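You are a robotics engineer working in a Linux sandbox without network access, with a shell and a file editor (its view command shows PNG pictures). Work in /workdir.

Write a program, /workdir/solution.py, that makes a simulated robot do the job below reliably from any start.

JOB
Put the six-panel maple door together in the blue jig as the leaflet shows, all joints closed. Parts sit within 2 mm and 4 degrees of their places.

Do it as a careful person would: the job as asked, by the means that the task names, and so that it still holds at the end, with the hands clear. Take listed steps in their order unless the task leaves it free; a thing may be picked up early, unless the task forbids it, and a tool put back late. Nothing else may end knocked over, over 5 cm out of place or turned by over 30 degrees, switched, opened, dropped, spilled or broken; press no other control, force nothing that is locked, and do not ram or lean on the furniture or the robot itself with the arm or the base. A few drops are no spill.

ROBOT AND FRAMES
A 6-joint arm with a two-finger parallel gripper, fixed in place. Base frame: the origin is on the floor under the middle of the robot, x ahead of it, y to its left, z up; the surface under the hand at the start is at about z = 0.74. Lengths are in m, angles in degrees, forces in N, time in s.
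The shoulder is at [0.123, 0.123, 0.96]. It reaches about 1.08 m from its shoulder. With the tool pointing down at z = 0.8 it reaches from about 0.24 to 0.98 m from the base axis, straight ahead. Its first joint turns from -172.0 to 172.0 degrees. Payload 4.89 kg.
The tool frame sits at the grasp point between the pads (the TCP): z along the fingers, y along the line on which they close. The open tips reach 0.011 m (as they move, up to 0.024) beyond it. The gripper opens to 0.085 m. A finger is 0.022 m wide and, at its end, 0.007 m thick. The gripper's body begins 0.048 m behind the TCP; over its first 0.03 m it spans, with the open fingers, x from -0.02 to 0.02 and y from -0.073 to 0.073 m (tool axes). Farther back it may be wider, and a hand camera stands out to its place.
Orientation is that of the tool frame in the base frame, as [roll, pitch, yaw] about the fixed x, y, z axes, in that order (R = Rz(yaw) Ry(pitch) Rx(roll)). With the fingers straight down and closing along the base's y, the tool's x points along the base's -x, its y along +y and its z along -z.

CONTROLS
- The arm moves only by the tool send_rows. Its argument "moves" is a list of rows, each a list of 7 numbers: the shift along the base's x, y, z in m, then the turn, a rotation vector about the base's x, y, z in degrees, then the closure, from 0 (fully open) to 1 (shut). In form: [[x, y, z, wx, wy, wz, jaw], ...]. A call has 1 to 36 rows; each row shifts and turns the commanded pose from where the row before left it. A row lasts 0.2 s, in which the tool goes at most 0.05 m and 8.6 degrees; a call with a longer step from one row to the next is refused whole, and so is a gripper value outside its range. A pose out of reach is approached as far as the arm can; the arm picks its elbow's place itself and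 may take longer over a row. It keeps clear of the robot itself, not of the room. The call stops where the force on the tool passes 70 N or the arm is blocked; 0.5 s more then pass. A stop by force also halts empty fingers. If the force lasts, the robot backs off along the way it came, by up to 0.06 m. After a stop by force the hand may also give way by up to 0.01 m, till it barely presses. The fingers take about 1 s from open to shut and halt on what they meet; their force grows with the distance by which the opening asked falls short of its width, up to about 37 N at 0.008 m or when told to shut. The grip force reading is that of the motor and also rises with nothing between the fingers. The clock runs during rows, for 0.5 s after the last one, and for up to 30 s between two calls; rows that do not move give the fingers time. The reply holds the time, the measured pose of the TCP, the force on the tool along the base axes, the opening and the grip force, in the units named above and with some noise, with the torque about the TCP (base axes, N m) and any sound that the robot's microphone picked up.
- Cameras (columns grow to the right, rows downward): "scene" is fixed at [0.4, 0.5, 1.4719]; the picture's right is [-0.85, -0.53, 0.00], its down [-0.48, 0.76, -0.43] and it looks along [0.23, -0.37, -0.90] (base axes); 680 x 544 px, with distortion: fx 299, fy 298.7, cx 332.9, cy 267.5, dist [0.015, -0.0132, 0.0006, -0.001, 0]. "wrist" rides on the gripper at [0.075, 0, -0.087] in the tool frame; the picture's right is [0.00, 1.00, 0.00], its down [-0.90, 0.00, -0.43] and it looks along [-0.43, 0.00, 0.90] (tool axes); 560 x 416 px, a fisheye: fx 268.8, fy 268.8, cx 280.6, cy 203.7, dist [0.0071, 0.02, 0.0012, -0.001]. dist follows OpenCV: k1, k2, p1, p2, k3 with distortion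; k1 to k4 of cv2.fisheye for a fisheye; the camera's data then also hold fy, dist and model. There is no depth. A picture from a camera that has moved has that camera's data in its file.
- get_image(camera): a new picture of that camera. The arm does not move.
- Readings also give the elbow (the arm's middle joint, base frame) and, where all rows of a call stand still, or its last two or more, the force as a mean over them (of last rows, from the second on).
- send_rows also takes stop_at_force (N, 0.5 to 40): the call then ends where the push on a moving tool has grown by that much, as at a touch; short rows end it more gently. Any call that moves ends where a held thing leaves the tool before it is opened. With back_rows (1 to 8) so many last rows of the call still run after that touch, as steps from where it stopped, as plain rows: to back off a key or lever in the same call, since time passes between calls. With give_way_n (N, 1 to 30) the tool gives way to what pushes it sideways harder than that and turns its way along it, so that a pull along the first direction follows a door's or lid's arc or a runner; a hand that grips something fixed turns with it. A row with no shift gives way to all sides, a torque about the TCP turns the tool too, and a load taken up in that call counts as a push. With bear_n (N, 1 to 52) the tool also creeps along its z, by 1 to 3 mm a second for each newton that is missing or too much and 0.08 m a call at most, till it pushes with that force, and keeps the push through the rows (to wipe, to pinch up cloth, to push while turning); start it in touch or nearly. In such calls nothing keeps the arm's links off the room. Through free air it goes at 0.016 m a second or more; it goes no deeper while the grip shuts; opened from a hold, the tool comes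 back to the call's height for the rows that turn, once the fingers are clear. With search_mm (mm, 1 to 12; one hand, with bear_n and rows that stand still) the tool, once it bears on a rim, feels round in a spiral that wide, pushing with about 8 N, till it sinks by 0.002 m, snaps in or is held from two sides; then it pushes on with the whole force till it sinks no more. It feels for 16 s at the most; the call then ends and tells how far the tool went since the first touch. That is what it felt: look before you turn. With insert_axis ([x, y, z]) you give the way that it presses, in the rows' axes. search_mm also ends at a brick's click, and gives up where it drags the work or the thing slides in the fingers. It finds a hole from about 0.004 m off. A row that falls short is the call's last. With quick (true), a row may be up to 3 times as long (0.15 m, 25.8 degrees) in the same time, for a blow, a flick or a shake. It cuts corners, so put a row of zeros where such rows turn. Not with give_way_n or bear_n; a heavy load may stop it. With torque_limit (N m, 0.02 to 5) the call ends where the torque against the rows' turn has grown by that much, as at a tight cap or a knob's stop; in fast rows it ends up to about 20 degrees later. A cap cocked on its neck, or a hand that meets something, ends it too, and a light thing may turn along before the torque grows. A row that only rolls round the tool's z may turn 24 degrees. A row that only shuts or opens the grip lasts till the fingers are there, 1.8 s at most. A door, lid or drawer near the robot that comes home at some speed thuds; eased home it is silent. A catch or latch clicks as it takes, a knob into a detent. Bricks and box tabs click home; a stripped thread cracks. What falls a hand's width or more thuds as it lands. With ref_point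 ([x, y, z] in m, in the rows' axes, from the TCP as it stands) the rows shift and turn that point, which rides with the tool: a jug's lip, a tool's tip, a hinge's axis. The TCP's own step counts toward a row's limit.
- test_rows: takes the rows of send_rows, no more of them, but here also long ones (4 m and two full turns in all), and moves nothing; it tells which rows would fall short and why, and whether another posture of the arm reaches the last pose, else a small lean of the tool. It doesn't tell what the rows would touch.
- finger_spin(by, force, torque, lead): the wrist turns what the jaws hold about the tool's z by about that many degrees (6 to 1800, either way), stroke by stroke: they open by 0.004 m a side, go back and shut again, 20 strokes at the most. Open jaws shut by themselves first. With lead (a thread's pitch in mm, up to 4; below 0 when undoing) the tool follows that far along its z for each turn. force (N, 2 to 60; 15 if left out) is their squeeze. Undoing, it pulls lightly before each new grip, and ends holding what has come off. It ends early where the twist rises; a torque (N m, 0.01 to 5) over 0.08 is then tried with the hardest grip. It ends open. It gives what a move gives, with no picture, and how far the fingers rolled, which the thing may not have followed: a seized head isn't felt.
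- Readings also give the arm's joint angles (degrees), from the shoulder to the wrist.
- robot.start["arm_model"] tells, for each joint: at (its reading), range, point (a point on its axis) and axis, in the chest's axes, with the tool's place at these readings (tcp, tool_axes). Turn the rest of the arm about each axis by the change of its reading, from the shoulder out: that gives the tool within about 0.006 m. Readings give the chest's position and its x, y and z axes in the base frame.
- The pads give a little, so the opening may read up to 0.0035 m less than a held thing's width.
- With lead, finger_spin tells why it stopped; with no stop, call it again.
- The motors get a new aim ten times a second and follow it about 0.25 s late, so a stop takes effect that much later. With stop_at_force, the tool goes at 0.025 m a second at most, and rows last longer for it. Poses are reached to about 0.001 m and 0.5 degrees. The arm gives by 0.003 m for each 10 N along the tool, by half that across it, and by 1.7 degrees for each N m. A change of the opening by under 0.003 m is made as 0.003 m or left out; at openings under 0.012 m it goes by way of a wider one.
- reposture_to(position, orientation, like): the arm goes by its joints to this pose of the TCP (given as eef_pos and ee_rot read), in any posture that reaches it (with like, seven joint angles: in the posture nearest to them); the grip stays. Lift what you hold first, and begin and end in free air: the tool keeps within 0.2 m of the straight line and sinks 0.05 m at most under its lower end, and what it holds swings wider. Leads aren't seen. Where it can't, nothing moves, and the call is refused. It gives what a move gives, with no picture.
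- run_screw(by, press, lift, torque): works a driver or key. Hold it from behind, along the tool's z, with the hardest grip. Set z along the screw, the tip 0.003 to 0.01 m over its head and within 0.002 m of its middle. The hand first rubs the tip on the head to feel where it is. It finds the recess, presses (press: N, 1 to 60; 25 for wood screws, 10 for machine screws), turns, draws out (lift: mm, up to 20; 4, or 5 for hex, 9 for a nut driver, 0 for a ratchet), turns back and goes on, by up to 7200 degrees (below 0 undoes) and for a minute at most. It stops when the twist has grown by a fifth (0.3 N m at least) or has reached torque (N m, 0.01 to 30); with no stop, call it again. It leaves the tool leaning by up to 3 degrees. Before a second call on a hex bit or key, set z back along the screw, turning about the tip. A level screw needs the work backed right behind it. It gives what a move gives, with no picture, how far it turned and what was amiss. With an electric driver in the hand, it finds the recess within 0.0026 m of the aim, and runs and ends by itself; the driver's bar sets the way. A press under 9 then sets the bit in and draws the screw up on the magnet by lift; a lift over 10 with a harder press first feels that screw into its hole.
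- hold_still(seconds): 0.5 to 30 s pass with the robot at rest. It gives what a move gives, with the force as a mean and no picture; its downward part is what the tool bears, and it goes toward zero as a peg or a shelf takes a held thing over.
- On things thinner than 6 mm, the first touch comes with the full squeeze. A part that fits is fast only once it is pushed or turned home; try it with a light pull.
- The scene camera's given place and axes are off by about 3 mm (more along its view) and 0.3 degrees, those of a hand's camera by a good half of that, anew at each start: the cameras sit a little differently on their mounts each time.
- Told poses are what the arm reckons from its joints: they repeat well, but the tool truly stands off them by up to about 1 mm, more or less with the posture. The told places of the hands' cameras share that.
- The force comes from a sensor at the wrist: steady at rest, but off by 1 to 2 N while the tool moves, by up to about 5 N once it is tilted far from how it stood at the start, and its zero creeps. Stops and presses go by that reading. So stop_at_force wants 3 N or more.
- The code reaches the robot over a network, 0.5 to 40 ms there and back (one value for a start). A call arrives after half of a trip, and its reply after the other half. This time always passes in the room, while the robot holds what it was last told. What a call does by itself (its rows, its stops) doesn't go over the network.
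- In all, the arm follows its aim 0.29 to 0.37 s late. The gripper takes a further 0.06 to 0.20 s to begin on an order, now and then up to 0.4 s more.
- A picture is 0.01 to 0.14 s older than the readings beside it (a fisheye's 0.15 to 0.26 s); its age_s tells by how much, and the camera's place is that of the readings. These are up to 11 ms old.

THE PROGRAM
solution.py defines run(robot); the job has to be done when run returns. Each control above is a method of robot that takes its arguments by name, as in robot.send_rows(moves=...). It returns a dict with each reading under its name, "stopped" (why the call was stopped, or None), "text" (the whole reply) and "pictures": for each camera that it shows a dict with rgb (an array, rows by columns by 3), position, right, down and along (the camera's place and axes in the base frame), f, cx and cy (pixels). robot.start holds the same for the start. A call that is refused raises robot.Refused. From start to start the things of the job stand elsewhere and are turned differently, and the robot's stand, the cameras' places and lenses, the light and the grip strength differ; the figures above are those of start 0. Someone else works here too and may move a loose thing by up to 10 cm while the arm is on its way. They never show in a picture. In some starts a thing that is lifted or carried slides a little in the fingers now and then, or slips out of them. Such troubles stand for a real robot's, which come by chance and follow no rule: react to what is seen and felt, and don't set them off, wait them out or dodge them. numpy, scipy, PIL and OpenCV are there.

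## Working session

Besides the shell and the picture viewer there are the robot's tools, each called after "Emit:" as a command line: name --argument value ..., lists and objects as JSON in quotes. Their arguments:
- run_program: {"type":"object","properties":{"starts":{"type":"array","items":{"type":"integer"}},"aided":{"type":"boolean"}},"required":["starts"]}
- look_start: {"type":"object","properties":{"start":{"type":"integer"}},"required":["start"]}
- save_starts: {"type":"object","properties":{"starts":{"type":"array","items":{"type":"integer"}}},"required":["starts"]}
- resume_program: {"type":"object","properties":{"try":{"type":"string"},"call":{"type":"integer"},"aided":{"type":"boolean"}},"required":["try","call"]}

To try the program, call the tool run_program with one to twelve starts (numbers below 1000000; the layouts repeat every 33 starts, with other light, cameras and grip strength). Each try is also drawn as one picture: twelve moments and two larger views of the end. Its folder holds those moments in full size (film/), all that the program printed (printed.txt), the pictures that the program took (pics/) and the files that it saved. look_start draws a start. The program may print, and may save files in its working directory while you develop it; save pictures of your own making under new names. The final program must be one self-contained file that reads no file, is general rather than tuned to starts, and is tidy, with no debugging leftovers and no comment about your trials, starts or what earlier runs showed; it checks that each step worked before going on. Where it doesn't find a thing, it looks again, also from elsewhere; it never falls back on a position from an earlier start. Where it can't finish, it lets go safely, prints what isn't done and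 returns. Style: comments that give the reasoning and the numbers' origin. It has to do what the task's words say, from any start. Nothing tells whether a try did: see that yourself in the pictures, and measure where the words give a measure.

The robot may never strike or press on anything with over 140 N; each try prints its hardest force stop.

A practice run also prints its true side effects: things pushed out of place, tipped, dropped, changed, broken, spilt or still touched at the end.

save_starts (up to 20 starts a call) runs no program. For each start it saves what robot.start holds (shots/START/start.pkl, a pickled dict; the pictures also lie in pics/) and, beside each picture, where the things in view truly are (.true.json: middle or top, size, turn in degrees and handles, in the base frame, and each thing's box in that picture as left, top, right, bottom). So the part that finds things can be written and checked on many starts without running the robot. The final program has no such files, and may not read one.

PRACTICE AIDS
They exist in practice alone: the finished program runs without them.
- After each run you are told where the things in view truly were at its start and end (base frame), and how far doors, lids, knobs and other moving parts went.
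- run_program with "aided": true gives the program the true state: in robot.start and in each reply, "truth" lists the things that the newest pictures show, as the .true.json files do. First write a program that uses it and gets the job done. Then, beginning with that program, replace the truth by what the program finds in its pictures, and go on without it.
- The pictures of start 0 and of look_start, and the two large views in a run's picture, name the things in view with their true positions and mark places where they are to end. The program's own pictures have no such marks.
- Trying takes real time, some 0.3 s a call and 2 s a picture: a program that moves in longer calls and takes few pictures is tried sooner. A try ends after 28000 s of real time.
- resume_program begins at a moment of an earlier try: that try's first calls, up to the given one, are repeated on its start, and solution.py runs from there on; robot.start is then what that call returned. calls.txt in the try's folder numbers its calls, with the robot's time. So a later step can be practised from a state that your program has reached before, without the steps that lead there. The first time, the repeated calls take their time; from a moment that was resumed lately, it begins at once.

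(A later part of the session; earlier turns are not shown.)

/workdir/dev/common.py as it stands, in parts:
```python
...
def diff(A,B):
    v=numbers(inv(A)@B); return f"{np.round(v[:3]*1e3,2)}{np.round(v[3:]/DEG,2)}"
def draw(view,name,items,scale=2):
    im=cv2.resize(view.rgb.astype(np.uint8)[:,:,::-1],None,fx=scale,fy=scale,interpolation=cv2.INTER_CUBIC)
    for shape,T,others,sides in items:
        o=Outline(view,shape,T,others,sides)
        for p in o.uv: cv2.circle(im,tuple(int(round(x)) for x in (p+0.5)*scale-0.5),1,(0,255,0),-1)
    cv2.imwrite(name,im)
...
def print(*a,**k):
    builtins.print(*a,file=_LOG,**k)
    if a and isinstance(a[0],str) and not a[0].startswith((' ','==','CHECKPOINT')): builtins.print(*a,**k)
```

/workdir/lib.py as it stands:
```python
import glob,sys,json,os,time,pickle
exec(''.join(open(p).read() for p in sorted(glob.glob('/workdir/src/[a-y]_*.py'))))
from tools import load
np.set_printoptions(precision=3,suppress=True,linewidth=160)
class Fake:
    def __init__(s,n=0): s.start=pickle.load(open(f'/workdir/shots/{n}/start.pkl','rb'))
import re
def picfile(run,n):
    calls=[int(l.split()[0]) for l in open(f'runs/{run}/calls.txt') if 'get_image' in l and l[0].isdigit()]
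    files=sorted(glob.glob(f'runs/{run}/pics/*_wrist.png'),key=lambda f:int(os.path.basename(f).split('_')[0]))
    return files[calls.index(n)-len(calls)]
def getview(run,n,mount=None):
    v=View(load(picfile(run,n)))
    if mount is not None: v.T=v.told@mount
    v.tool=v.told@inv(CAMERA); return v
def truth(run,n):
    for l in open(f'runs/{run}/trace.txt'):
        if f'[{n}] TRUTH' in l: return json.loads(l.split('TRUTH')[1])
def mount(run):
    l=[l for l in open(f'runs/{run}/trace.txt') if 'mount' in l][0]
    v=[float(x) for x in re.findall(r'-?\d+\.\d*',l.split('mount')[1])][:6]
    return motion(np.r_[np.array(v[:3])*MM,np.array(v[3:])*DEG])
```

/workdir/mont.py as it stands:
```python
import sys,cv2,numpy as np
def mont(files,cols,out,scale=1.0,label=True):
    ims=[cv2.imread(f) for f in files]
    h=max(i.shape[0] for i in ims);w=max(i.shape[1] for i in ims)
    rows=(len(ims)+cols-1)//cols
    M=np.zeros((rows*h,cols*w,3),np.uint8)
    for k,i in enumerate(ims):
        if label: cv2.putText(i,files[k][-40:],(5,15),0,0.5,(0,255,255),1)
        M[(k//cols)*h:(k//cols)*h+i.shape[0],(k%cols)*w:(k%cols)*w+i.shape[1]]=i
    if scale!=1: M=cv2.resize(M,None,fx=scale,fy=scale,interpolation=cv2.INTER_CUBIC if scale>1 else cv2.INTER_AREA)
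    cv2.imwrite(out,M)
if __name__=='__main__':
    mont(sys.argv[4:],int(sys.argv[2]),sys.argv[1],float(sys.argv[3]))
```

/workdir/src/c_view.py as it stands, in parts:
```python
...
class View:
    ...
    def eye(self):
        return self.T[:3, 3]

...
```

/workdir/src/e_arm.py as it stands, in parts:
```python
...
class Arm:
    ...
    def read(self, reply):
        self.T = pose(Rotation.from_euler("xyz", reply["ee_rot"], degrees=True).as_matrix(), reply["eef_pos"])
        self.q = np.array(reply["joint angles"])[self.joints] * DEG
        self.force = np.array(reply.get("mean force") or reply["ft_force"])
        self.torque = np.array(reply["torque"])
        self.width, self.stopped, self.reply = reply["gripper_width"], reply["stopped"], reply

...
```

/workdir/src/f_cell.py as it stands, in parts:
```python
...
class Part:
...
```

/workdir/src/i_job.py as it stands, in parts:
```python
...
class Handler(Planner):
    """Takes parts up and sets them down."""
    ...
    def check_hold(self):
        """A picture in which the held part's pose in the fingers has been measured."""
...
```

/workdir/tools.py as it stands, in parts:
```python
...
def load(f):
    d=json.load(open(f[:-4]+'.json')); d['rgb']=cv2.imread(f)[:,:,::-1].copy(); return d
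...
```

View /workdir/start0/pics/000_scene.png

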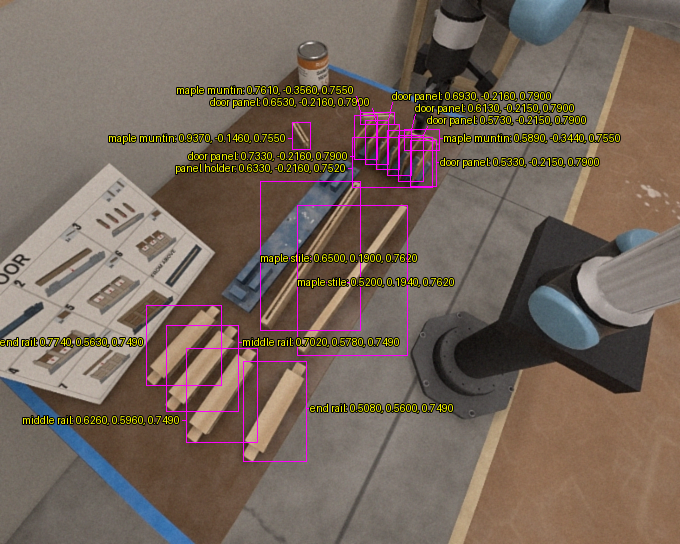

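```bash
cd /workdir; ls runs/022_start10 | head -80; for r in runs/021_start* runs/022_start*; do echo $r; grep -E "HOLD" $r/trace.txt | cut -c1-150; done | head -150
```

```text
c0.pkl
c1.pkl
c10.pkl
c11.pkl
c12.pkl
c2.pkl
c3.pkl
c4.pkl
c5.pkl
c6.pkl
c7.pkl
c8.pkl
c9.pkl
calls.txt
film
film.png
h045.pkl
h074.pkl
h104.pkl
h136.pkl
h167.pkl
h197.pkl
h210.pkl
h222.pkl
h235.pkl
h291.pkl
h322.pkl
h360.pkl
h403.pkl
h465.pkl
h508.pkl
h546.pkl
h558.pkl
h572.pkl
h585.pkl
h599.pkl
h611.pkl
pics
printed.txt
solution.py
trace.txt
z045_hold.png
z058_proud.png
z074_hold.png
z093_proud.png
z104_hold.png
z124_proud.png
z136_hold.png
z156_proud.png
z167_hold.png
z185_proud.png
z197_hold.png
z210_hold.png
z222_hold.png
z235_hold.png
z280_proud.png
z291_hold.png
z311_proud.png
z322_hold.png
z347_proud.png
z360_hold.png
z392_proud.png
z403_hold.png
z453_proud.png
z465_hold.png
z497_proud.png
z508_hold.png
z534_proud.png
z546_hold.png
z558_hold.png
z572_hold.png
z585_hold.png
z599_hold.png
z611_hold.png
runs/021_start1
runs/021_start2
runs/021_start3
runs/021_start4
runs/021_start5
runs/021_start6
runs/022_start1
   [39] HOLD stile change [ 0.21  0.69 -0.45][-0.24  0.4   0.07] after [-0.9  0.2 -0.6]
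   [69] HOLD end rail change [-0.56  2.64  0.78][-0.08 -0.1  -0.12] after [ 0.1  2.3 -0.1]
   [98] HOLD middle rail change [ 0.26 -0.72  0.14][0.74 0.15 0.02] after [-0.5 -0.4 -1.8]
   [127] HOLD middle rail change [ 0.5  -3.21  0.89][-0.22  0.16  0.03] after [-0.1  1.3 -1.6]
   [158] HOLD end rail change [ 0.64  0.63 -0.01][ 0.06 -0.06  0.01] after [-0.9 -0.3 -1.1]
   [187] HOLD panel change [ 0.16  0.06 -3.36][0.49 1.06 0.22] after [-0.7  0.9  1.9]
   [222] HOLD panel change [-0.32  0.23  0.19][-0.52  0.59  0.1 ] after [-0.3 -0.7 -1. ]
   [257] HOLD panel change [-0.14  0.23  0.07][-0.37 -0.02  0.15] after [ 1.  -0.8 -3.9]
   [300] HOLD muntin change [-0.92  0.64  0.12][-0.01 -0.14  0.26] after [-0.3 -0.7 -1.2]
runs/022_start10
   [45] HOLD stile change [ 0.02  0.18 -0.06][-0.03 -0.06  0.04] after [ 0.1  0.2 -1.4]
   [74] HOLD end rail change [-0.07  0.56 -0.1 ][0.2  0.   0.01] after [ 0.6  1.2 -0.3]
   [104] HOLD middle rail change [ 0.08 -0.71 -0.29][0.06 0.01 0.04] after [ 0.4  1.  -0.7]
   [136] HOLD middle rail change [ 0.06 -0.68 -0.18][-0.03 -0.07 -0.03] after [ 0.1  0.7 -1.1]
   [167] HOLD end rail change [ 0.19  0.49 -0.08][ 0.11 -0.07  0.09] after [ 0.4  1.  -0.3]
   [197] HOLD panel change [-4.12 -0.09 -4.03][-0.14  4.45  0.19] after [5.  0.1 3.5]
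   [210] HOLD panel change [-0.05 -0.03  0.05][-0.    0.04  0.03] after [5.  1.2 3. ]
   [222] HOLD panel change [0.01 0.12 0.04][ 0.01  0.02 -0.11] after [5.5 0.2 3.1]
   [235] HOLD panel change [-0.16 -0.04  0.07][-0.    0.03  0.04] after [5.9 0.9 3.2]
   [291] HOLD panel change [-0.86 -0.19 -2.19][-0.01  2.54 -0.09] after [ 0.6  0.6 -0.7]
   [322] HOLD panel change [0.28 0.25 0.05][ 0.26 -0.16  0.19] after [-0.6 -0.  -0.8]
   [360] HOLD muntin change [ 0.06  0.3  -0.17][-0.2  -0.01 -0.2 ] after [ 0.7  0.6 -0.8]
   [403] HOLD muntin change [ 0.2   0.09 -0.59][-0.21 -0.05 -0.05] after [-0.   0.  -0.5]
   [465] HOLD muntin change [-0.03  0.17 -0.69][-0.03  0.24 -0.11] after [ 0.5  0.6 -0.6]
   [508] HOLD panel change [0.03 0.07 0.07][ 0.06 -0.07 -0.04] after [-0.1  0.6 -1. ]
   [546] HOLD panel change [-4.13  0.01 -5.59][-0.15  3.98  0.16] after [4.5 0.8 4.5]
   [558] HOLD panel change [-0.18  0.02  0.06][-0.   -0.02  0.05] after [5.  0.5 4.3]
   [572] HOLD panel change [-0.23 -0.01  0.06][ 0.   -0.03 -0.02] after [4.8 0.4 5.1]
   [585] HOLD panel change [-0.34  0.01  0.07][-0.   -0.07 -0.02] after [6.3 0.3 4.8]
   [599] HOLD panel change [-0.61  0.02  0.11][-0.   -0.16 -0.02] after [6.7 0.7 5.4]
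   [611] HOLD panel change [-0.08 -0.01  0.05][ 0.   -0.04 -0.01] after [6.7 0.2 4.6]
runs/022_start11
   [40] HOLD stile change [ 0.21 -0.52 -0.08][ 0.23 -0.11 -0.01] after [0.1 0.2 0. ]
   [69] HOLD end rail change [0.39 0.39 0.39][ 0.26 -0.15 -0.11] after [-0.2  0.4 -0.4]
   [100] HOLD middle rail change [-0.37 -0.49  0.25][-0.18  0.19 -0.04] after [-0.4  1.  -0.1]
   [130] HOLD middle rail change [-0.34 -0.47  0.58][-0.26  0.31 -0.03] after [ 0.7  0.8 -0.1]
   [159] HOLD end rail change [-0.31  0.79  0.11][ 0.17 -0.21 -0.01] after [0.6 0.6 0.3]
   [189] HOLD panel change [0.42 0.6  0.02][-0.21 -0.01  0.5 ] after [ 0.9 -0.8 -0.2]
   [225] HOLD panel change [ 0.21  0.5  -0.02][-0.25 -0.11  0.41] after [ 0.4 -0.5  0.4]
   [260] HOLD panel change [0.51 0.33 0.18][-0.3   0.13  0.4 ] after [ 0.3 -0.5  0.2]
   [294] HOLD muntin change [0.97 0.48 0.13][-0.14  0.08 -0.04] after [ 0.2 -0.4  0.5]
   [335] HOLD muntin change [ 0.51 -0.32 -0.51][0.05 0.25 0.2 ] after [0.7 0.6 0.7]
   [377] HOLD muntin change [ 0.11 -0.33 -0.54][0.22 0.06 0.19] after [0.7 0.  1.6]
   [419] HOLD panel change [-4.99 -0.16 -6.93][0.33 5.47 0.19] after [ 5.5 -0.   6.9]
   [486] HOLD panel change [ 0.34 -0.28 -0.23][ 0.32 -0.27  0.13] after [-0.1  0.6  0.6]
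   [523] HOLD panel change [-0.16 -0.15  0.19][0.46 0.43 0.17] after [1.2 0.1 0.8]
   [563] HOLD stile change [ 0.03  0.48 -0.24][ 0.17  0.14 -0.07] after [ 0.6  0.2 -0.7]
runs/022_start12
   [39] HOLD stile change [-0.33 -0.05  0.22][ 0.05 -0.15 -0.06] after [-0.4 -0.  -0.2]
   [64] HOLD muntin change [  0.72  -0.16 -17.48][-0.06  6.77 -0.15] after [ 1.  -0.2 -4.1]
   [97] HOLD end rail change [-0.28  5.08  0.18][-4.17 -0.94  0.03] after [-0.  -0.5  0.7]
   [129] HOLD middle rail change [-0.01 -0.39 -0.04][ 0.06  0.27 -0.03] after [-1.   0.4 -0. ]
   [159] HOLD middle rail change [-0.03 -0.54 -0.2 ][ 0.06  0.05 -0.03] after [-0.7  0.   0.8]
   [188] HOLD end rail change [ 0.04  0.4  -0.04][0.02 0.06 0.02] after [-1.1 -0.  -0.2]
   [229] HOLD panel change [ 2.92 -0.02  0.65][-0.11 -4.04  0.35] after [ 0.  -0.4 -5.9]
   [261] HOLD panel change [ 0.2   0.03 -0.05][0.16 0.22 0.05] after [-0.8 -0.7  0.2]
   [297] HOLD panel change [ 2.64 -0.07 -1.1 ][-0.06 -3.12  0.19] after [-1.3  0.  -1.7]
   [329] HOLD muntin change [0.1  0.03 0.01][-0.06  0.53  0.03] after [-0.3 -0.2  0.2]
   [370] HOLD muntin change [ 0.01  0.11 -3.06][-0.35 -0.64  0.2 ] after [-1.2 -0.5  1.4]
   [420] HOLD muntin change [ 0.12  0.17 -0.27][0.02 0.05 0.02] after [-1.1 -1.1  0.5]
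   [464] HOLD panel change [-0.16 -0.06 -0.23][-0.1   0.    0.02] after [-1.1  0.2  0.1]
   [501] HOLD panel change [-0.34  0.06 -0.26][ 0.09 -0.04  0.07] after [-0.9 -0.7  1.3]
   [538] HOLD panel change [-0.24 -0.04 -0.22][-0.07 -0.11  0.05] after [-0.2 -0.4  0.1]
   [577] HOLD stile change [ 0.02 -0.06 -0.41][-0.02  0.08 -0.05] after [-0.1 -0.4 -0.1]
runs/022_start14
   [40] HOLD stile change [ 0.17 -0.24  0.12][ 0.09 -0.16 -0.13] after [ 0.7 -0.2  0.2]
   [65] HOLD muntin change [ 0.21 -0.14  0.33][ 0.15  0.27 -0.04] after [0.2 0.3 1.1]
   [84] HOLD end rail change [0.25 0.42 0.2 ][ 0.12 -0.04 -0.11] after [-0.3 -0.   0.3]
   [113] HOLD middle rail change [-0.21 -0.34  0.14][-0.22  0.19 -0.  ] after [-0.1  0.4  0.4]
   [143] HOLD middle rail change [-0.25 -0.41 -0.  ][-0.21 -0.12 -0.02] after [-0.1 -0.6  1. ]
   [173] HOLD end rail change [0.61 0.79 0.85][0.49 0.46 0.04] after [ 1.2 -5.4  0.1]
   [188] HOLD end rail change [0.02 0.29 0.53][ 0.26 -0.09 -0.02] after [ 1.  -4.5 -0.6]
   [218] HOLD panel change [-1.5   0.02 -1.54][0.4  1.79 0.25] after [ 2.6 -0.2  1.8]
   [252] HOLD panel change [ 0.64 -0.14  0.19][-0.17 -0.24 -0.15] after [-0.2  0.4  0.4]
   [288] HOLD panel change [-2.13  0.18 -4.24][0.   4.8  0.07] after [ 0.4 -0.7  1.1]
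   [319] HOLD muntin change [-0.04  0.15 -0.27][-0.11 -0.25  0.13] after [0.1 0.3 0.1]
   [376] HOLD muntin change [ 0.03 -0.14 -0.11][-0.01 -0.25  0.18] after [ 0.6 -0.5  0.4]
   [424] HOLD muntin change [ 0.47 -0.26 -0.11][-0.28 -0.02 -0.11] after [0.1 0.  0.8]
   [466] HOLD panel change [ 0.02 -0.1  -0.29][0.13 0.04 0.  ] after [ 0.9 -0.5  1.4]
   [503] HOLD panel change [-0.07 -0.09 -0.27][ 0.25 -0.14  0.01] after [ 0.6 -0.3  0.2]
   [540] HOLD panel change [ 0.13 -0.19 -0.34][ 0.11 -0.06  0.07] after [ 0.  -0.3  1.3]
runs/022_start15
   [41] HOLD stile change [-0.07 -0.02 -0.01][ 0.05 -0.11 -0.02] after [-0.6 -1.  -0.3]
   [73] HOLD end rail change [ 0.16  0.74 -0.37][ 0.07  0.22 -0.05] after [ 0.2 -0.4  0.4]
   [102] HOLD middle rail change [-0.05 -0.92 -0.01][ 0.17 -0.02 -0.09] after [-0.7 -0.8  0.6]
   [133] HOLD middle rail change [-0.05 -0.75  0.02][0.01 0.06 0.  ] after [-0.4 -0.1  0. ]
   [143] HOLD middle rail change [-0.02 -0.37  0.13][-0.03 -0.    0.01] after [-0.4  0.5  0.1]
   [174] HOLD end rail change [-0.01  0.82 -0.3 ][ 0.08  0.03 -0.08] after [-0.6  0.1  0.7]
   [204] HOLD panel change [ 0.03 -0.14 -0.05][-0.31  0.11  0.12] after [ 0.2 -0.8  0.6]
   [240] HOLD panel change [0.35 0.37 0.  ][-0.   -0.22  0.4 ] after [-0.8 -1.4 -0.3]
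   [276] HOLD panel change [-0.16  0.01  0.1 ][ 0.08  0.22 -0.03] after [ 0.2 -1.1 -0.4]
   [311] HOLD muntin change [-0.49  0.05 -0.19][-0.18  0.14 -0.06] after [-0.2 -0.5 -0.2]
   [330] HOLD muntin change [-0.02 -0.07 -0.17][0.02 0.07 0.11] after [-0.1 -1.   0.1]
   [392] HOLD muntin change [ 0.25  0.14 -0.09][ 0.14  0.55 -0.1 ] after [-0.8 -0.9  0.4]
   [435] HOLD muntin change [-0.16 -0.16 -0.65][-0.05  0.16 -0.05] after [-0.4 -1.   0.8]
   [481] HOLD panel change [ 0.08 -0.03 -0.08][ 0.05 -0.27  0.01] after [-0.2 -0.5  0. ]
   [519] HOLD panel change [ 0.41  0.01 -0.27][ 0.11 -0.38 -0.  ] after [ 0.  -1.1  0.6]
   [556] HOLD panel change [ 0.04 -0.11 -0.3 ][-0.02 -0.38 -0.05] after [ 0.2 -0.4  0.7]
   [598] HOLD stile change [ 0.01 -0.08 -0.12][-0.03  0.07  0.05] after [-1.1 -1.3 -0.8]
runs/022_start16
   [40] HOLD stile change [-0.26 -0.25 -0.19][ 0.13 -0.13 -0.09] after [-0.1  0.   0.1]
   [64] HOLD muntin change [-0.19  0.32  0.11][ 0.08 -0.03  0.04] after [-1.2 -0.5  0.8]
   [84] HOLD end rail change [0.33 0.91 2.7 ][-0.14 -0.17 -0.09] after [-0.7 -0.1  0.1]
   [115] HOLD middle rail change [-0.49 -3.48  1.22][ 1.77  0.36 -0.01] after [-1.4 -0.5  0.2]
   [146] HOLD middle rail change [-0.17 -2.13  5.44][-0.55  0.09 -0.01] after [-1.   0.7 -0.3]
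   [178] HOLD end rail change [-0.21  1.13 -0.58][ 0.16 -0.04  0.05] after [-0.3  0.7  0. ]
   [208] HOLD panel change [ 0.52 -0.13 -3.1 ][ 0.14 -3.1   0.07] after [-0.4  0.8  1. ]
   [240] HOLD panel change [-0.58 -0.28  0.17][ 0.04  0.36 -0.03] after [-0.8 -0.1 -0.1]
   [275] HOLD panel change [-0.38 -0.28  0.07][-0.08  0.09  0.09] after [-0.   0.8 -0.2]
   [310] HOLD muntin change [-0.05  0.13 -2.47][-0.19  2.26 -0.  ] after [-0.6  0.3  1.1]
   [380] HOLD muntin change [-0.58  0.39 -0.22][ 0.23  0.78 -0.05] after [-0.5 -0.3 -0.8]
   [444] HOLD muntin change [-0.19  0.35 -0.17][0.02 0.64 0.03] after [-0.8 -0.6  0.3]
   [486] HOLD panel change [-0.83 -0.24 -5.09][-0.02  0.49  0.08] after [ 0.3 -0.2  1.5]
   [522] HOLD panel change [-0.92 -0.29 -4.61][-0.12  0.32  0.14] after [ 0.2 -0.1  1.5]
runs/022_start4
runs/022_start5
   [39] HOLD stile change [-0.48 -0.15  0.18][ 0.09 -0.03  0.09] after [-1.   0.3  0.7]
   [70] HOLD end rail change [-0.11  3.55 -0.34][-3.59 -0.12  0.03] after [-0.5  0.4  0.6]
   [106] HOLD middle rail change [-0.03 -0.34 -0.36][ 0.01 -0.01 -0.04] after [-0.4 -0.1  1. ]
   [135] HOLD middle rail change [-0.01 -0.61 -0.32][ 0.01  0.04 -0.06] after [-0.6  0.6  1.1]
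   [164] HOLD end rail change [ 0.07  0.49 -0.72][-0.17  0.03  0.02] after [-0.7  0.   1.3]
   [180] HOLD end rail change [-0.05  0.3  -0.34][-0.25  0.18 -0.07] after [-0.7  0.3  0.4]
   [209] HOLD panel change [-0.44  0.01  0.18][-0.01  0.15  0.02] after [-1.1  0.3  1. ]
   [244] HOLD panel change [ 0.12 -0.06  1.01][ 0.32 -1.26 -0.22] after [-2.   0.6  0.2]
   [280] HOLD panel change [-0.28 -0.17 -0.05][0.07 0.05 0.28] after [-0.5 -0.2  0.8]
   [315] HOLD muntin change [-0.26 -0.22 -0.03][ 0.02 -0.1   0.12] after [0.  0.1 0.5]
   [331] HOLD muntin change [0.05 0.02 0.02][ 0.12 -0.11  0.  ] after [-0.2 -0.3  0.1]
   [372] HOLD muntin change [-0.17  0.21 -0.07][-0.14  0.08  0.14] after [ 0.1 -0.3 -1.4]
   [415] HOLD muntin change [-0.42  0.09 -0.23][-0.12  0.    0.06] after [-0.8  0.3  1. ]
   [465] HOLD panel change [-0.64  0.04 -0.14][0.13 0.07 0.14] after [-0.8 -0.1  0.5]
   [502] HOLD panel change [-0.13 -0.17 -9.97][-0.46 -0.47  0.25] after [-0.6  0.7  1. ]
   [539] HOLD panel change [-0.42 -0.03 -0.09][ 0.01 -0.03  0.08] after [-0.8  0.3  1.2]
   [577] HOLD stile change [ 0.03  0.08 -0.34][0.03 0.18 0.01] after [-1.5 -0.1  1.1]
runs/022_start7
   [45] HOLD stile change [-0.44 -0.34  0.18][ 0.15  0.1  -0.12] after [-0.4  0.7  0.7]
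   [74] HOLD end rail change [ 0.24  0.38 -0.47][-0.05 -0.29  0.01] after [-0.8  0.3  0.4]
   [105] HOLD middle rail change [-0.21 -0.39 -0.19][ 0.13  0.26 -0.03] after [-0.5  1.2  0.8]
   [135] HOLD middle rail change [-0.23 -0.55 -0.26][ 0.12 -0.02 -0.05] after [0.1 0.8 0.6]
   [165] HOLD end rail change [-0.22  0.5  -0.51][0.28 0.04 0.06] after [0.1 0.5 0.6]
   [195] HOLD panel change [-0.01 -0.15 -0.  ][0.2  0.11 0.09] after [-0.9  0.1  0.5]
   [232] HOLD panel change [ 0.04  0.61 -0.03][ 0.19 -0.    0.38] after [-0.8 -0.6 -0.1]
   [269] HOLD panel change [-0.17 -0.26 -0.03][0.06 0.29 0.05] after [-0.1  0.9  0.2]
   [305] HOLD muntin change [-0.3  -0.21 -0.49][-0.11  0.16  0.14] after [-0.4  0.2  0.8]
```

```bash
cd /workdir; python3 mont.py view/a.png 2 0.8 runs/022_start10/z197_hold.png runs/022_start10/z546_hold.png runs/022_start1/z257_hold.png runs/022_start12/z229_hold.png
```

```text
(no output)
```

View /workdir/view/a.png

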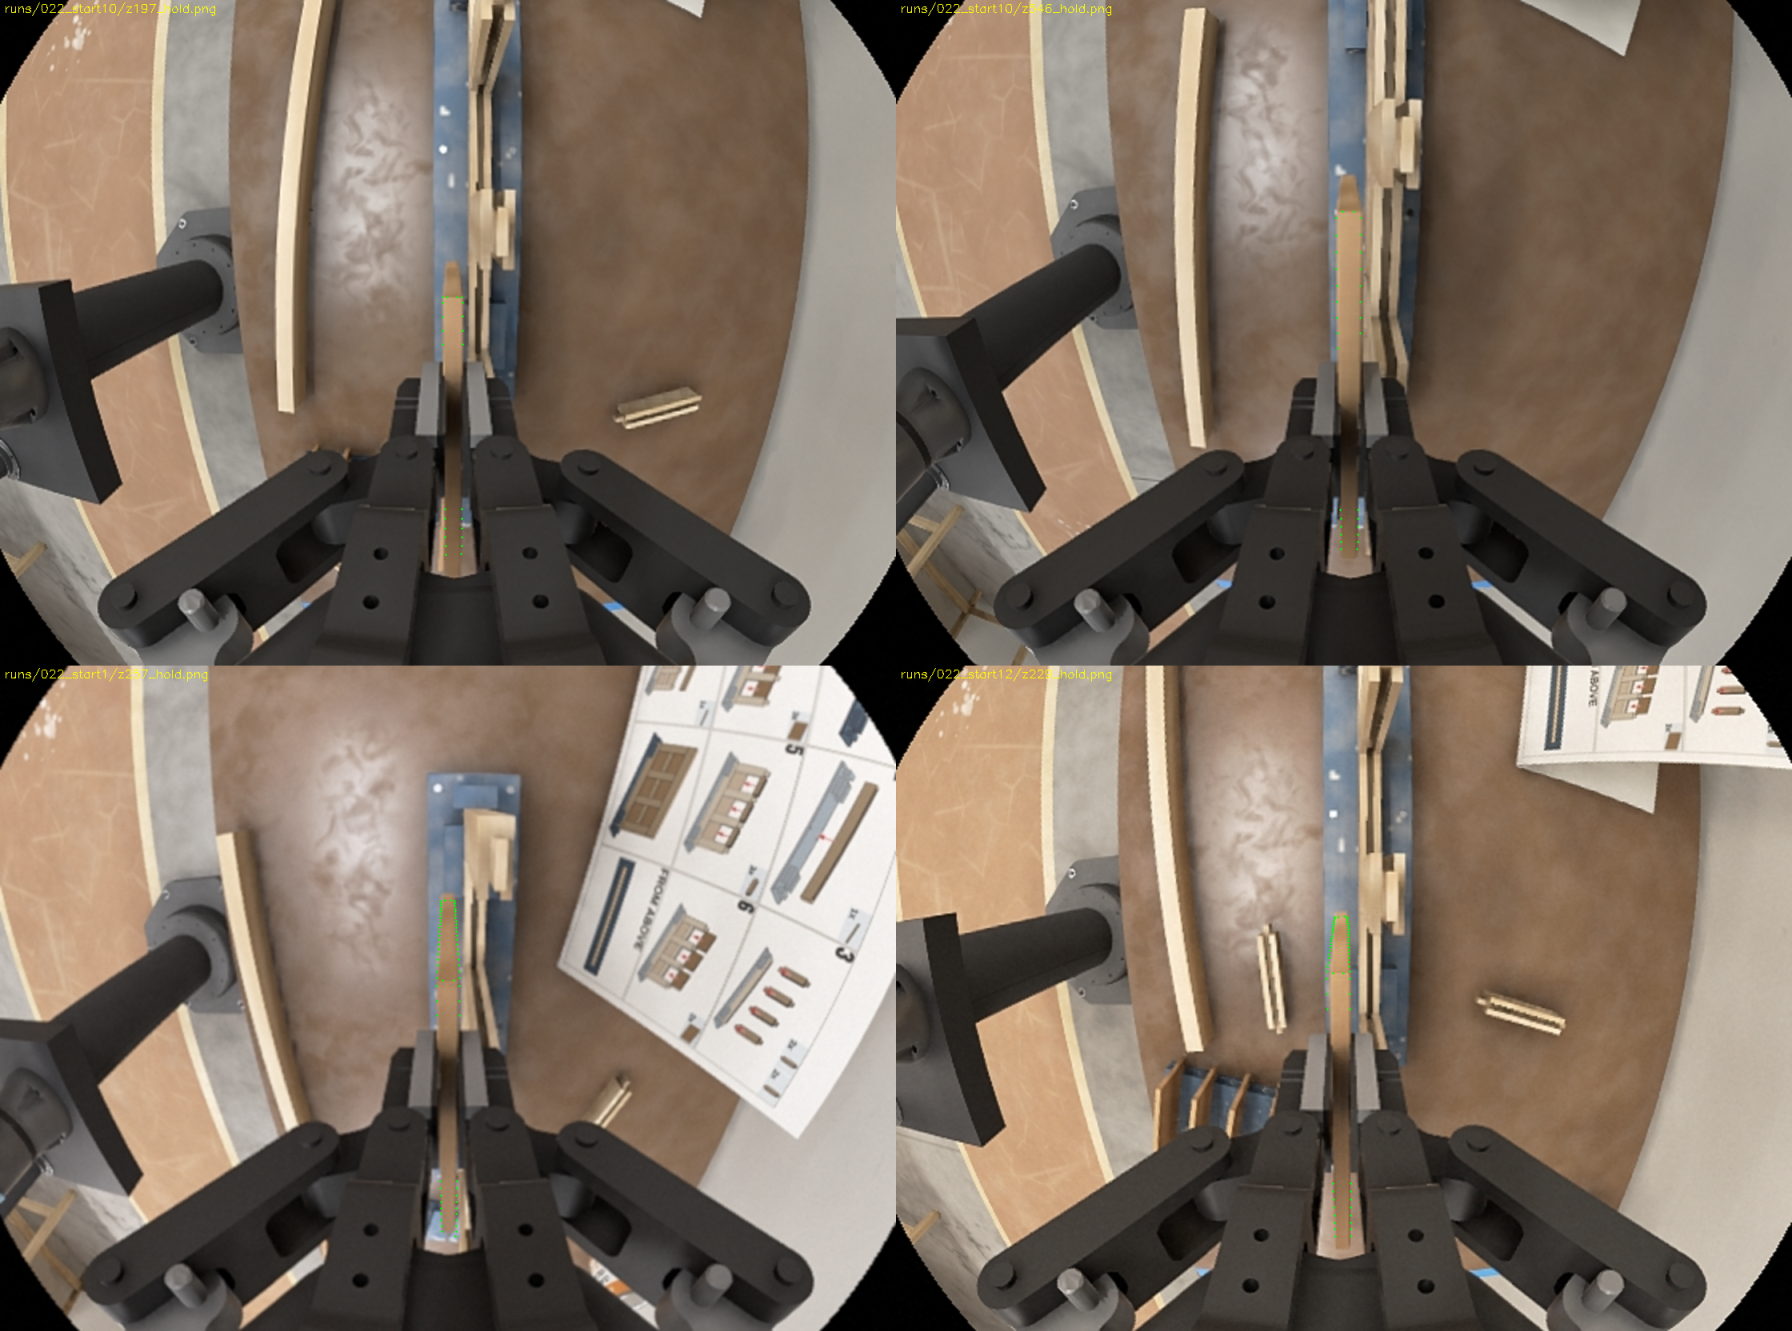

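```bash
cd /workdir; cat > t_hold.py <<'EOF'
from lib import *
exec(open('dev/common.py').read())
S={s.name:s for s in list(globals().values()) if isinstance(s,Shape)}
def cases(pat='runs/022_*/h*.pkl'):
    for f in sorted(glob.glob(pat)):
        d=pickle.load(open(f,'rb'))
        v=object.__new__(View); v.__dict__.update(d['view']); v.rgb=d['rgb'].astype(np.float32); v.smooth=cv2.GaussianBlur(v.rgb,(0,0),0.6)
        yield f,v,S[d['shape']],d['hold'],[(S[n],T) for n,T in d['others']],d['truth'],d['jig']
if __name__=='__main__':
    for f,v,shape,hold,others,t,jig in cases('runs/022_start1[02]/h2*.pkl'):
        print(f,t); print(diff(np.eye(4),hold))
EOF
python3 t_hold.py; cat shots/0/pics/000_scene.true.json | head -c 1500
```

```text
runs/022_start10/h210.pkl {'name': 'door panel', 'centre': [0.714, 0.11, 1.045], 'size': [0.119, 0.006, 0.084], 'yaw': -90.0, 'tilt': 5, 'foot_top_z': [0.999, 1.092]}
[-38.13   0.09  50.25][178.41  -0.32  22.93]
runs/022_start10/h222.pkl {'name': 'door panel', 'centre': [0.714, 0.11, 1.045], 'size': [0.119, 0.006, 0.084], 'yaw': -90.0, 'tilt': 5, 'foot_top_z': [0.998, 1.092]}
[-38.17   0.12  50.19][178.4   -0.37  22.99]
runs/022_start10/h235.pkl {'name': 'door panel', 'centre': [0.713, 0.11, 1.045], 'size': [0.119, 0.006, 0.084], 'yaw': -90.0, 'tilt': 5, 'foot_top_z': [0.998, 1.092]}
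[-38.15   0.    50.16][178.4   -0.19  23.01]
runs/022_start10/h291.pkl {'name': 'door panel', 'centre': [0.715, 0.249, 1.039], 'size': [0.119, 0.006, 0.084], 'yaw': -90.0, 'tilt': 2, 'foot_top_z': [0.995, 1.083]}
[-27.71  -0.    51.46][  -0.  -179.9   -0. ]
runs/022_start12/h229.pkl {'name': 'door panel', 'centre': [0.715, 0.059, 1.036], 'size': [0.119, 0.006, 0.084], 'yaw': -90.0, 'tilt': 6, 'foot_top_z': [0.989, 1.084]}
[-32.64  -0.    48.16][-179.34    0.    -15.38]
runs/022_start12/h261.pkl {'name': 'door panel', 'centre': [0.715, 0.201, 1.041], 'size': [0.119, 0.006, 0.084], 'yaw': -90.0, 'tilt': 0, 'foot_top_z': [0.999, 1.083]}
[-28.54  -0.    51.53][-180.     -0.     -0.16]
runs/022_start12/h297.pkl {'name': 'door panel', 'centre': [0.714, 0.348, 1.037], 'size': [0.119, 0.006, 0.084], 'yaw': -90.0, 'tilt': 4, 'foot_top_z': [0.991, 1.083]}
[-27.66  -0.    51.23][-180.    0.    0.]
{"time_s": 0.0, "things": [{"name": "maple stile", "centre": [0.65, 0.19, 0.762], "size": [0.48, 0.019, 0.045], "yaw": -87.0, "tilt": 0, "foot_top_z": [0.74, 0.785], "box": [260, 181, 360, 330]}, {"name": "maple stile", "centre": [0.52, 0.194, 0.762], "size": [0.48, 0.019, 0.045], "yaw": -92.0, "tilt": 180, "foot_top_z": [0.74, 0.785], "box": [297, 205, 407, 355]}, {"name": "end rail", "centre": [0.508, 0.56, 0.749], "size": [0.045, 0.019, 0.208], "yaw": 3.0, "tilt": 90, "foot_top_z": [0.74, 0.759], "box": [243, 361, 306, 461]}, {"name": "middle rail", "centre": [0.626, 0.596, 0.749], "size": [0.045, 0.019, 0.208], "yaw": 2.0, "tilt": 90, "foot_top_z": [0.74, 0.759], "box": [186, 348, 257, 442]}, {"name": "middle rail", "centre": [0.702, 0.578, 0.749], "size": [0.045, 0.019, 0.208], "yaw": 0.0, "tilt": 90, "foot_top_z": [0.74, 0.759], "box": [166, 325, 238, 411]}, {"name": "end rail", "centre":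 [0.774, 0.563, 0.749], "size": [0.045, 0.019, 0.208], "yaw": -2.0, "tilt": 90, "foot_top_z": [0.74, 0.759], "box": [146, 305, 221, 385]}, {"name": "door panel", "centre": [0.533, -0.215, 0.79], "size": [0.119, 0.006, 0.084], "yaw": -90.0, "tilt": 0, "foot_top_z": [0.748, 0.831], "box": [410, 140, 436, 186]}, {"name": "door panel", "centre": [0.573, -0.215, 0.79], "size": [0.119, 0.006, 0.084], "yaw": -90.0, "tilt": 0, "foot_top_z": [0.748, 0.831], "box": [398, 135, 423, 181]}, {"name": "door panel", "centre": [0.613, -0.215, 0.79], "size": [0.119, 0.006, 0.084], "yaw": -90.0, "tilt": 0
```

```bash
cd /workdir; cat > t_hold2.py <<'EOF'
from t_hold import *
import t_hold
from multiprocessing import Pool
cv2.setNumThreads(1)
class H: pass
def one(job):
    f,hold=job
    _,v,shape,_,others,t,jig=next(cases(f))
    c=H(); c.held=Part(shape,v.tool@hold); c.hold=hold; c.look=lambda:v; c.others=lambda p:others
    t0=time.time(); Handler.check_hold(c); T=c.held.T
    e=jig[:3,:3].T@(np.array(t['centre'])-T[:3,3])*1e3
    tilt=np.degrees(np.arccos(min(1,abs(T[2,2])))); tt=min(t['tilt'],180-t['tilt'])
    draw(v,'view/h_'+f.split('start')[1].replace('/h','_').replace('.pkl','.png'),[(shape,T,others,True)])
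    return f,shape.name,diff(hold,c.hold),e,tilt,tt,time.time()-t0
jobs=[]; last=None
for f in sorted(glob.glob(sys.argv[1] if len(sys.argv)>1 else 'runs/022_*/h*.pkl')):
    d=pickle.load(open(f,'rb')); n=int(f[-7:-4]); run=f.split('/')[1]
    if not d['truth']: continue
    hold=last[3] if last and last[0]==run and last[2]==d['shape'] and n-last[1]<20 else d['hold']
    last=(run,n,d['shape'],hold); jobs.append((f,hold))
with Pool(2) as p: res=p.map(one,jobs)
bad=0
for f,name,ch,e,tilt,tt,dt in res:
    if abs(e[0])>1.9 or abs(e[1])>1.9 or abs(e[2])>2.2 or abs(tilt-tt)>1.2: bad+=1; print(f[5:],name,ch,'err',np.round(e,1),f'tilt {tilt:.1f} vs {tt}')
print(bad,'of',len(res),'time',max(r[-1] for r in res))
for k in ('stile','rail','panel','muntin'):
    E=np.array([np.r_[r[3],r[4]-r[5]] for r in res if r[1].endswith(k)]); 
    if len(E): print(k,len(E),'mean',E.mean(0),'sd',E.std(0))
EOF
time python3 t_hold2.py
```

```text
022_start1/h069.pkl end rail [-0.56  2.64  0.78][-0.08 -0.1  -0.12] err [ 0.1  2.3 -0.1] tilt 1.1 vs 0
022_start1/h187.pkl panel [ 0.16  0.06 -3.36][0.49 1.06 0.22] err [-0.7  0.9  1.9] tilt 1.5 vs 0
022_start1/h257.pkl panel [-0.14  0.23  0.07][-0.37 -0.02  0.15] err [ 1.  -0.8 -3.9] tilt 0.9 vs 3
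022_start10/h197.pkl panel [-4.12 -0.09 -4.03][-0.14  4.45  0.19] err [5.  0.1 3.5] tilt 4.7 vs 0
022_start10/h210.pkl panel [-2.64 -0.02 -0.77][-0.12  3.46  0.22] err [ 3.7  1.1 -0.4] tilt 1.4 vs 5
022_start10/h222.pkl panel [-2.94 -0.12 -1.08][-0.22  3.73  0.26] err [4.4 0.3 0.1] tilt 1.3 vs 5
022_start10/h235.pkl panel [-1.69  0.05 -1.33][-0.04  2.1   0.17] err [3.4 0.8 0.4] tilt 2.7 vs 5
022_start10/h546.pkl panel [-4.13  0.01 -5.59][-0.15  3.98  0.16] err [4.5 0.8 4.5] tilt 4.1 vs 0
022_start10/h558.pkl panel [-2.63  0.11 -1.79][-0.03  2.75  0.09] err [3.6 0.5 0.5] tilt 1.6 vs 4
022_start10/h585.pkl panel [-0.49 -0.03 -0.  ][-0.23  0.01  0.05] err [ 2.3  0.4 -0.8] tilt 3.9 vs 5
022_start10/h599.pkl panel [-0.19 -0.01 -1.05][-0.13 -1.32  0.03] err [1.8 0.8 0.9] tilt 5.3 vs 7
022_start10/h611.pkl panel [-0.47 -0.08 -2.49][-0.32 -1.37  0.06] err [1.8 0.3 1.6] tilt 5.3 vs 7
022_start11/h419.pkl panel [-4.99 -0.16 -6.93][0.33 5.47 0.19] err [ 5.5 -0.   6.9] tilt 5.6 vs 0
022_start12/h064.pkl muntin [  0.72  -0.16 -17.48][-0.06  6.77 -0.15] err [ 1.  -0.2 -4.1] tilt 6.6 vs 1
022_start12/h097.pkl end rail [-0.28  5.08  0.18][-4.17 -0.94  0.03] err [-0.  -0.5  0.7] tilt 4.4 vs 3
022_start12/h229.pkl panel [ 2.92 -0.02  0.65][-0.11 -4.04  0.35] err [ 0.  -0.4 -5.9] tilt 4.0 vs 6
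022_start12/h370.pkl muntin [ 0.01  0.11 -3.06][-0.35 -0.64  0.2 ] err [-1.2 -0.5  1.4] tilt 1.2 vs 0
022_start14/h173.pkl end rail [0.61 0.79 0.85][0.49 0.46 0.04] err [ 1.2 -5.4  0.1] tilt 0.9 vs 4
022_start14/h218.pkl panel [-1.5   0.02 -1.54][0.4  1.79 0.25] err [ 2.6 -0.2  1.8] tilt 2.3 vs 0
022_start5/h180.pkl end rail [-0.13 -3.65 -1.14][-6.05 -0.21  0.03] err [ -0.4  -6.9 -12.8] tilt 39.2 vs 0
022_start5/h244.pkl panel [ 0.12 -0.06  1.01][ 0.32 -1.26 -0.22] err [-2.   0.6  0.2] tilt 2.0 vs 0
022_start5/h372.pkl muntin [-0.17  0.21 -0.07][-0.14  0.08  0.14] err [ 0.1 -0.3 -1.4] tilt 0.9 vs 3
022_start7/h368.pkl muntin [ 1.06 -0.26  5.32][ 0.17  7.19 -0.08] err [-0.   0.4 -1.6] tilt 7.7 vs 6
stile 14 mean [-0.38 -0.07 -0.05  0.72] sd [0.62 0.5  0.63 0.26]
rail 39 mean [-0.24  0.03 -0.21  1.6 ] sd [0.57 1.58 2.16 6.14]
panel 57 mean [0.53 0.01 0.46 0.5 ] sd [1.67 0.6  1.67 1.6 ]
muntin 31 mean [-0.14 -0.14  0.05  0.88] sd [0.57 0.5  1.09 1.03]
real	0m11.366s
user	0m20.520s
sys	0m1.288s
```

```bash
cd /workdir; python3 mont.py view/a.png 2 0.8 view/h_14_173.png view/h_12_064.png view/h_5_372.png view/h_1_069.png
```

```text
(no output)
```

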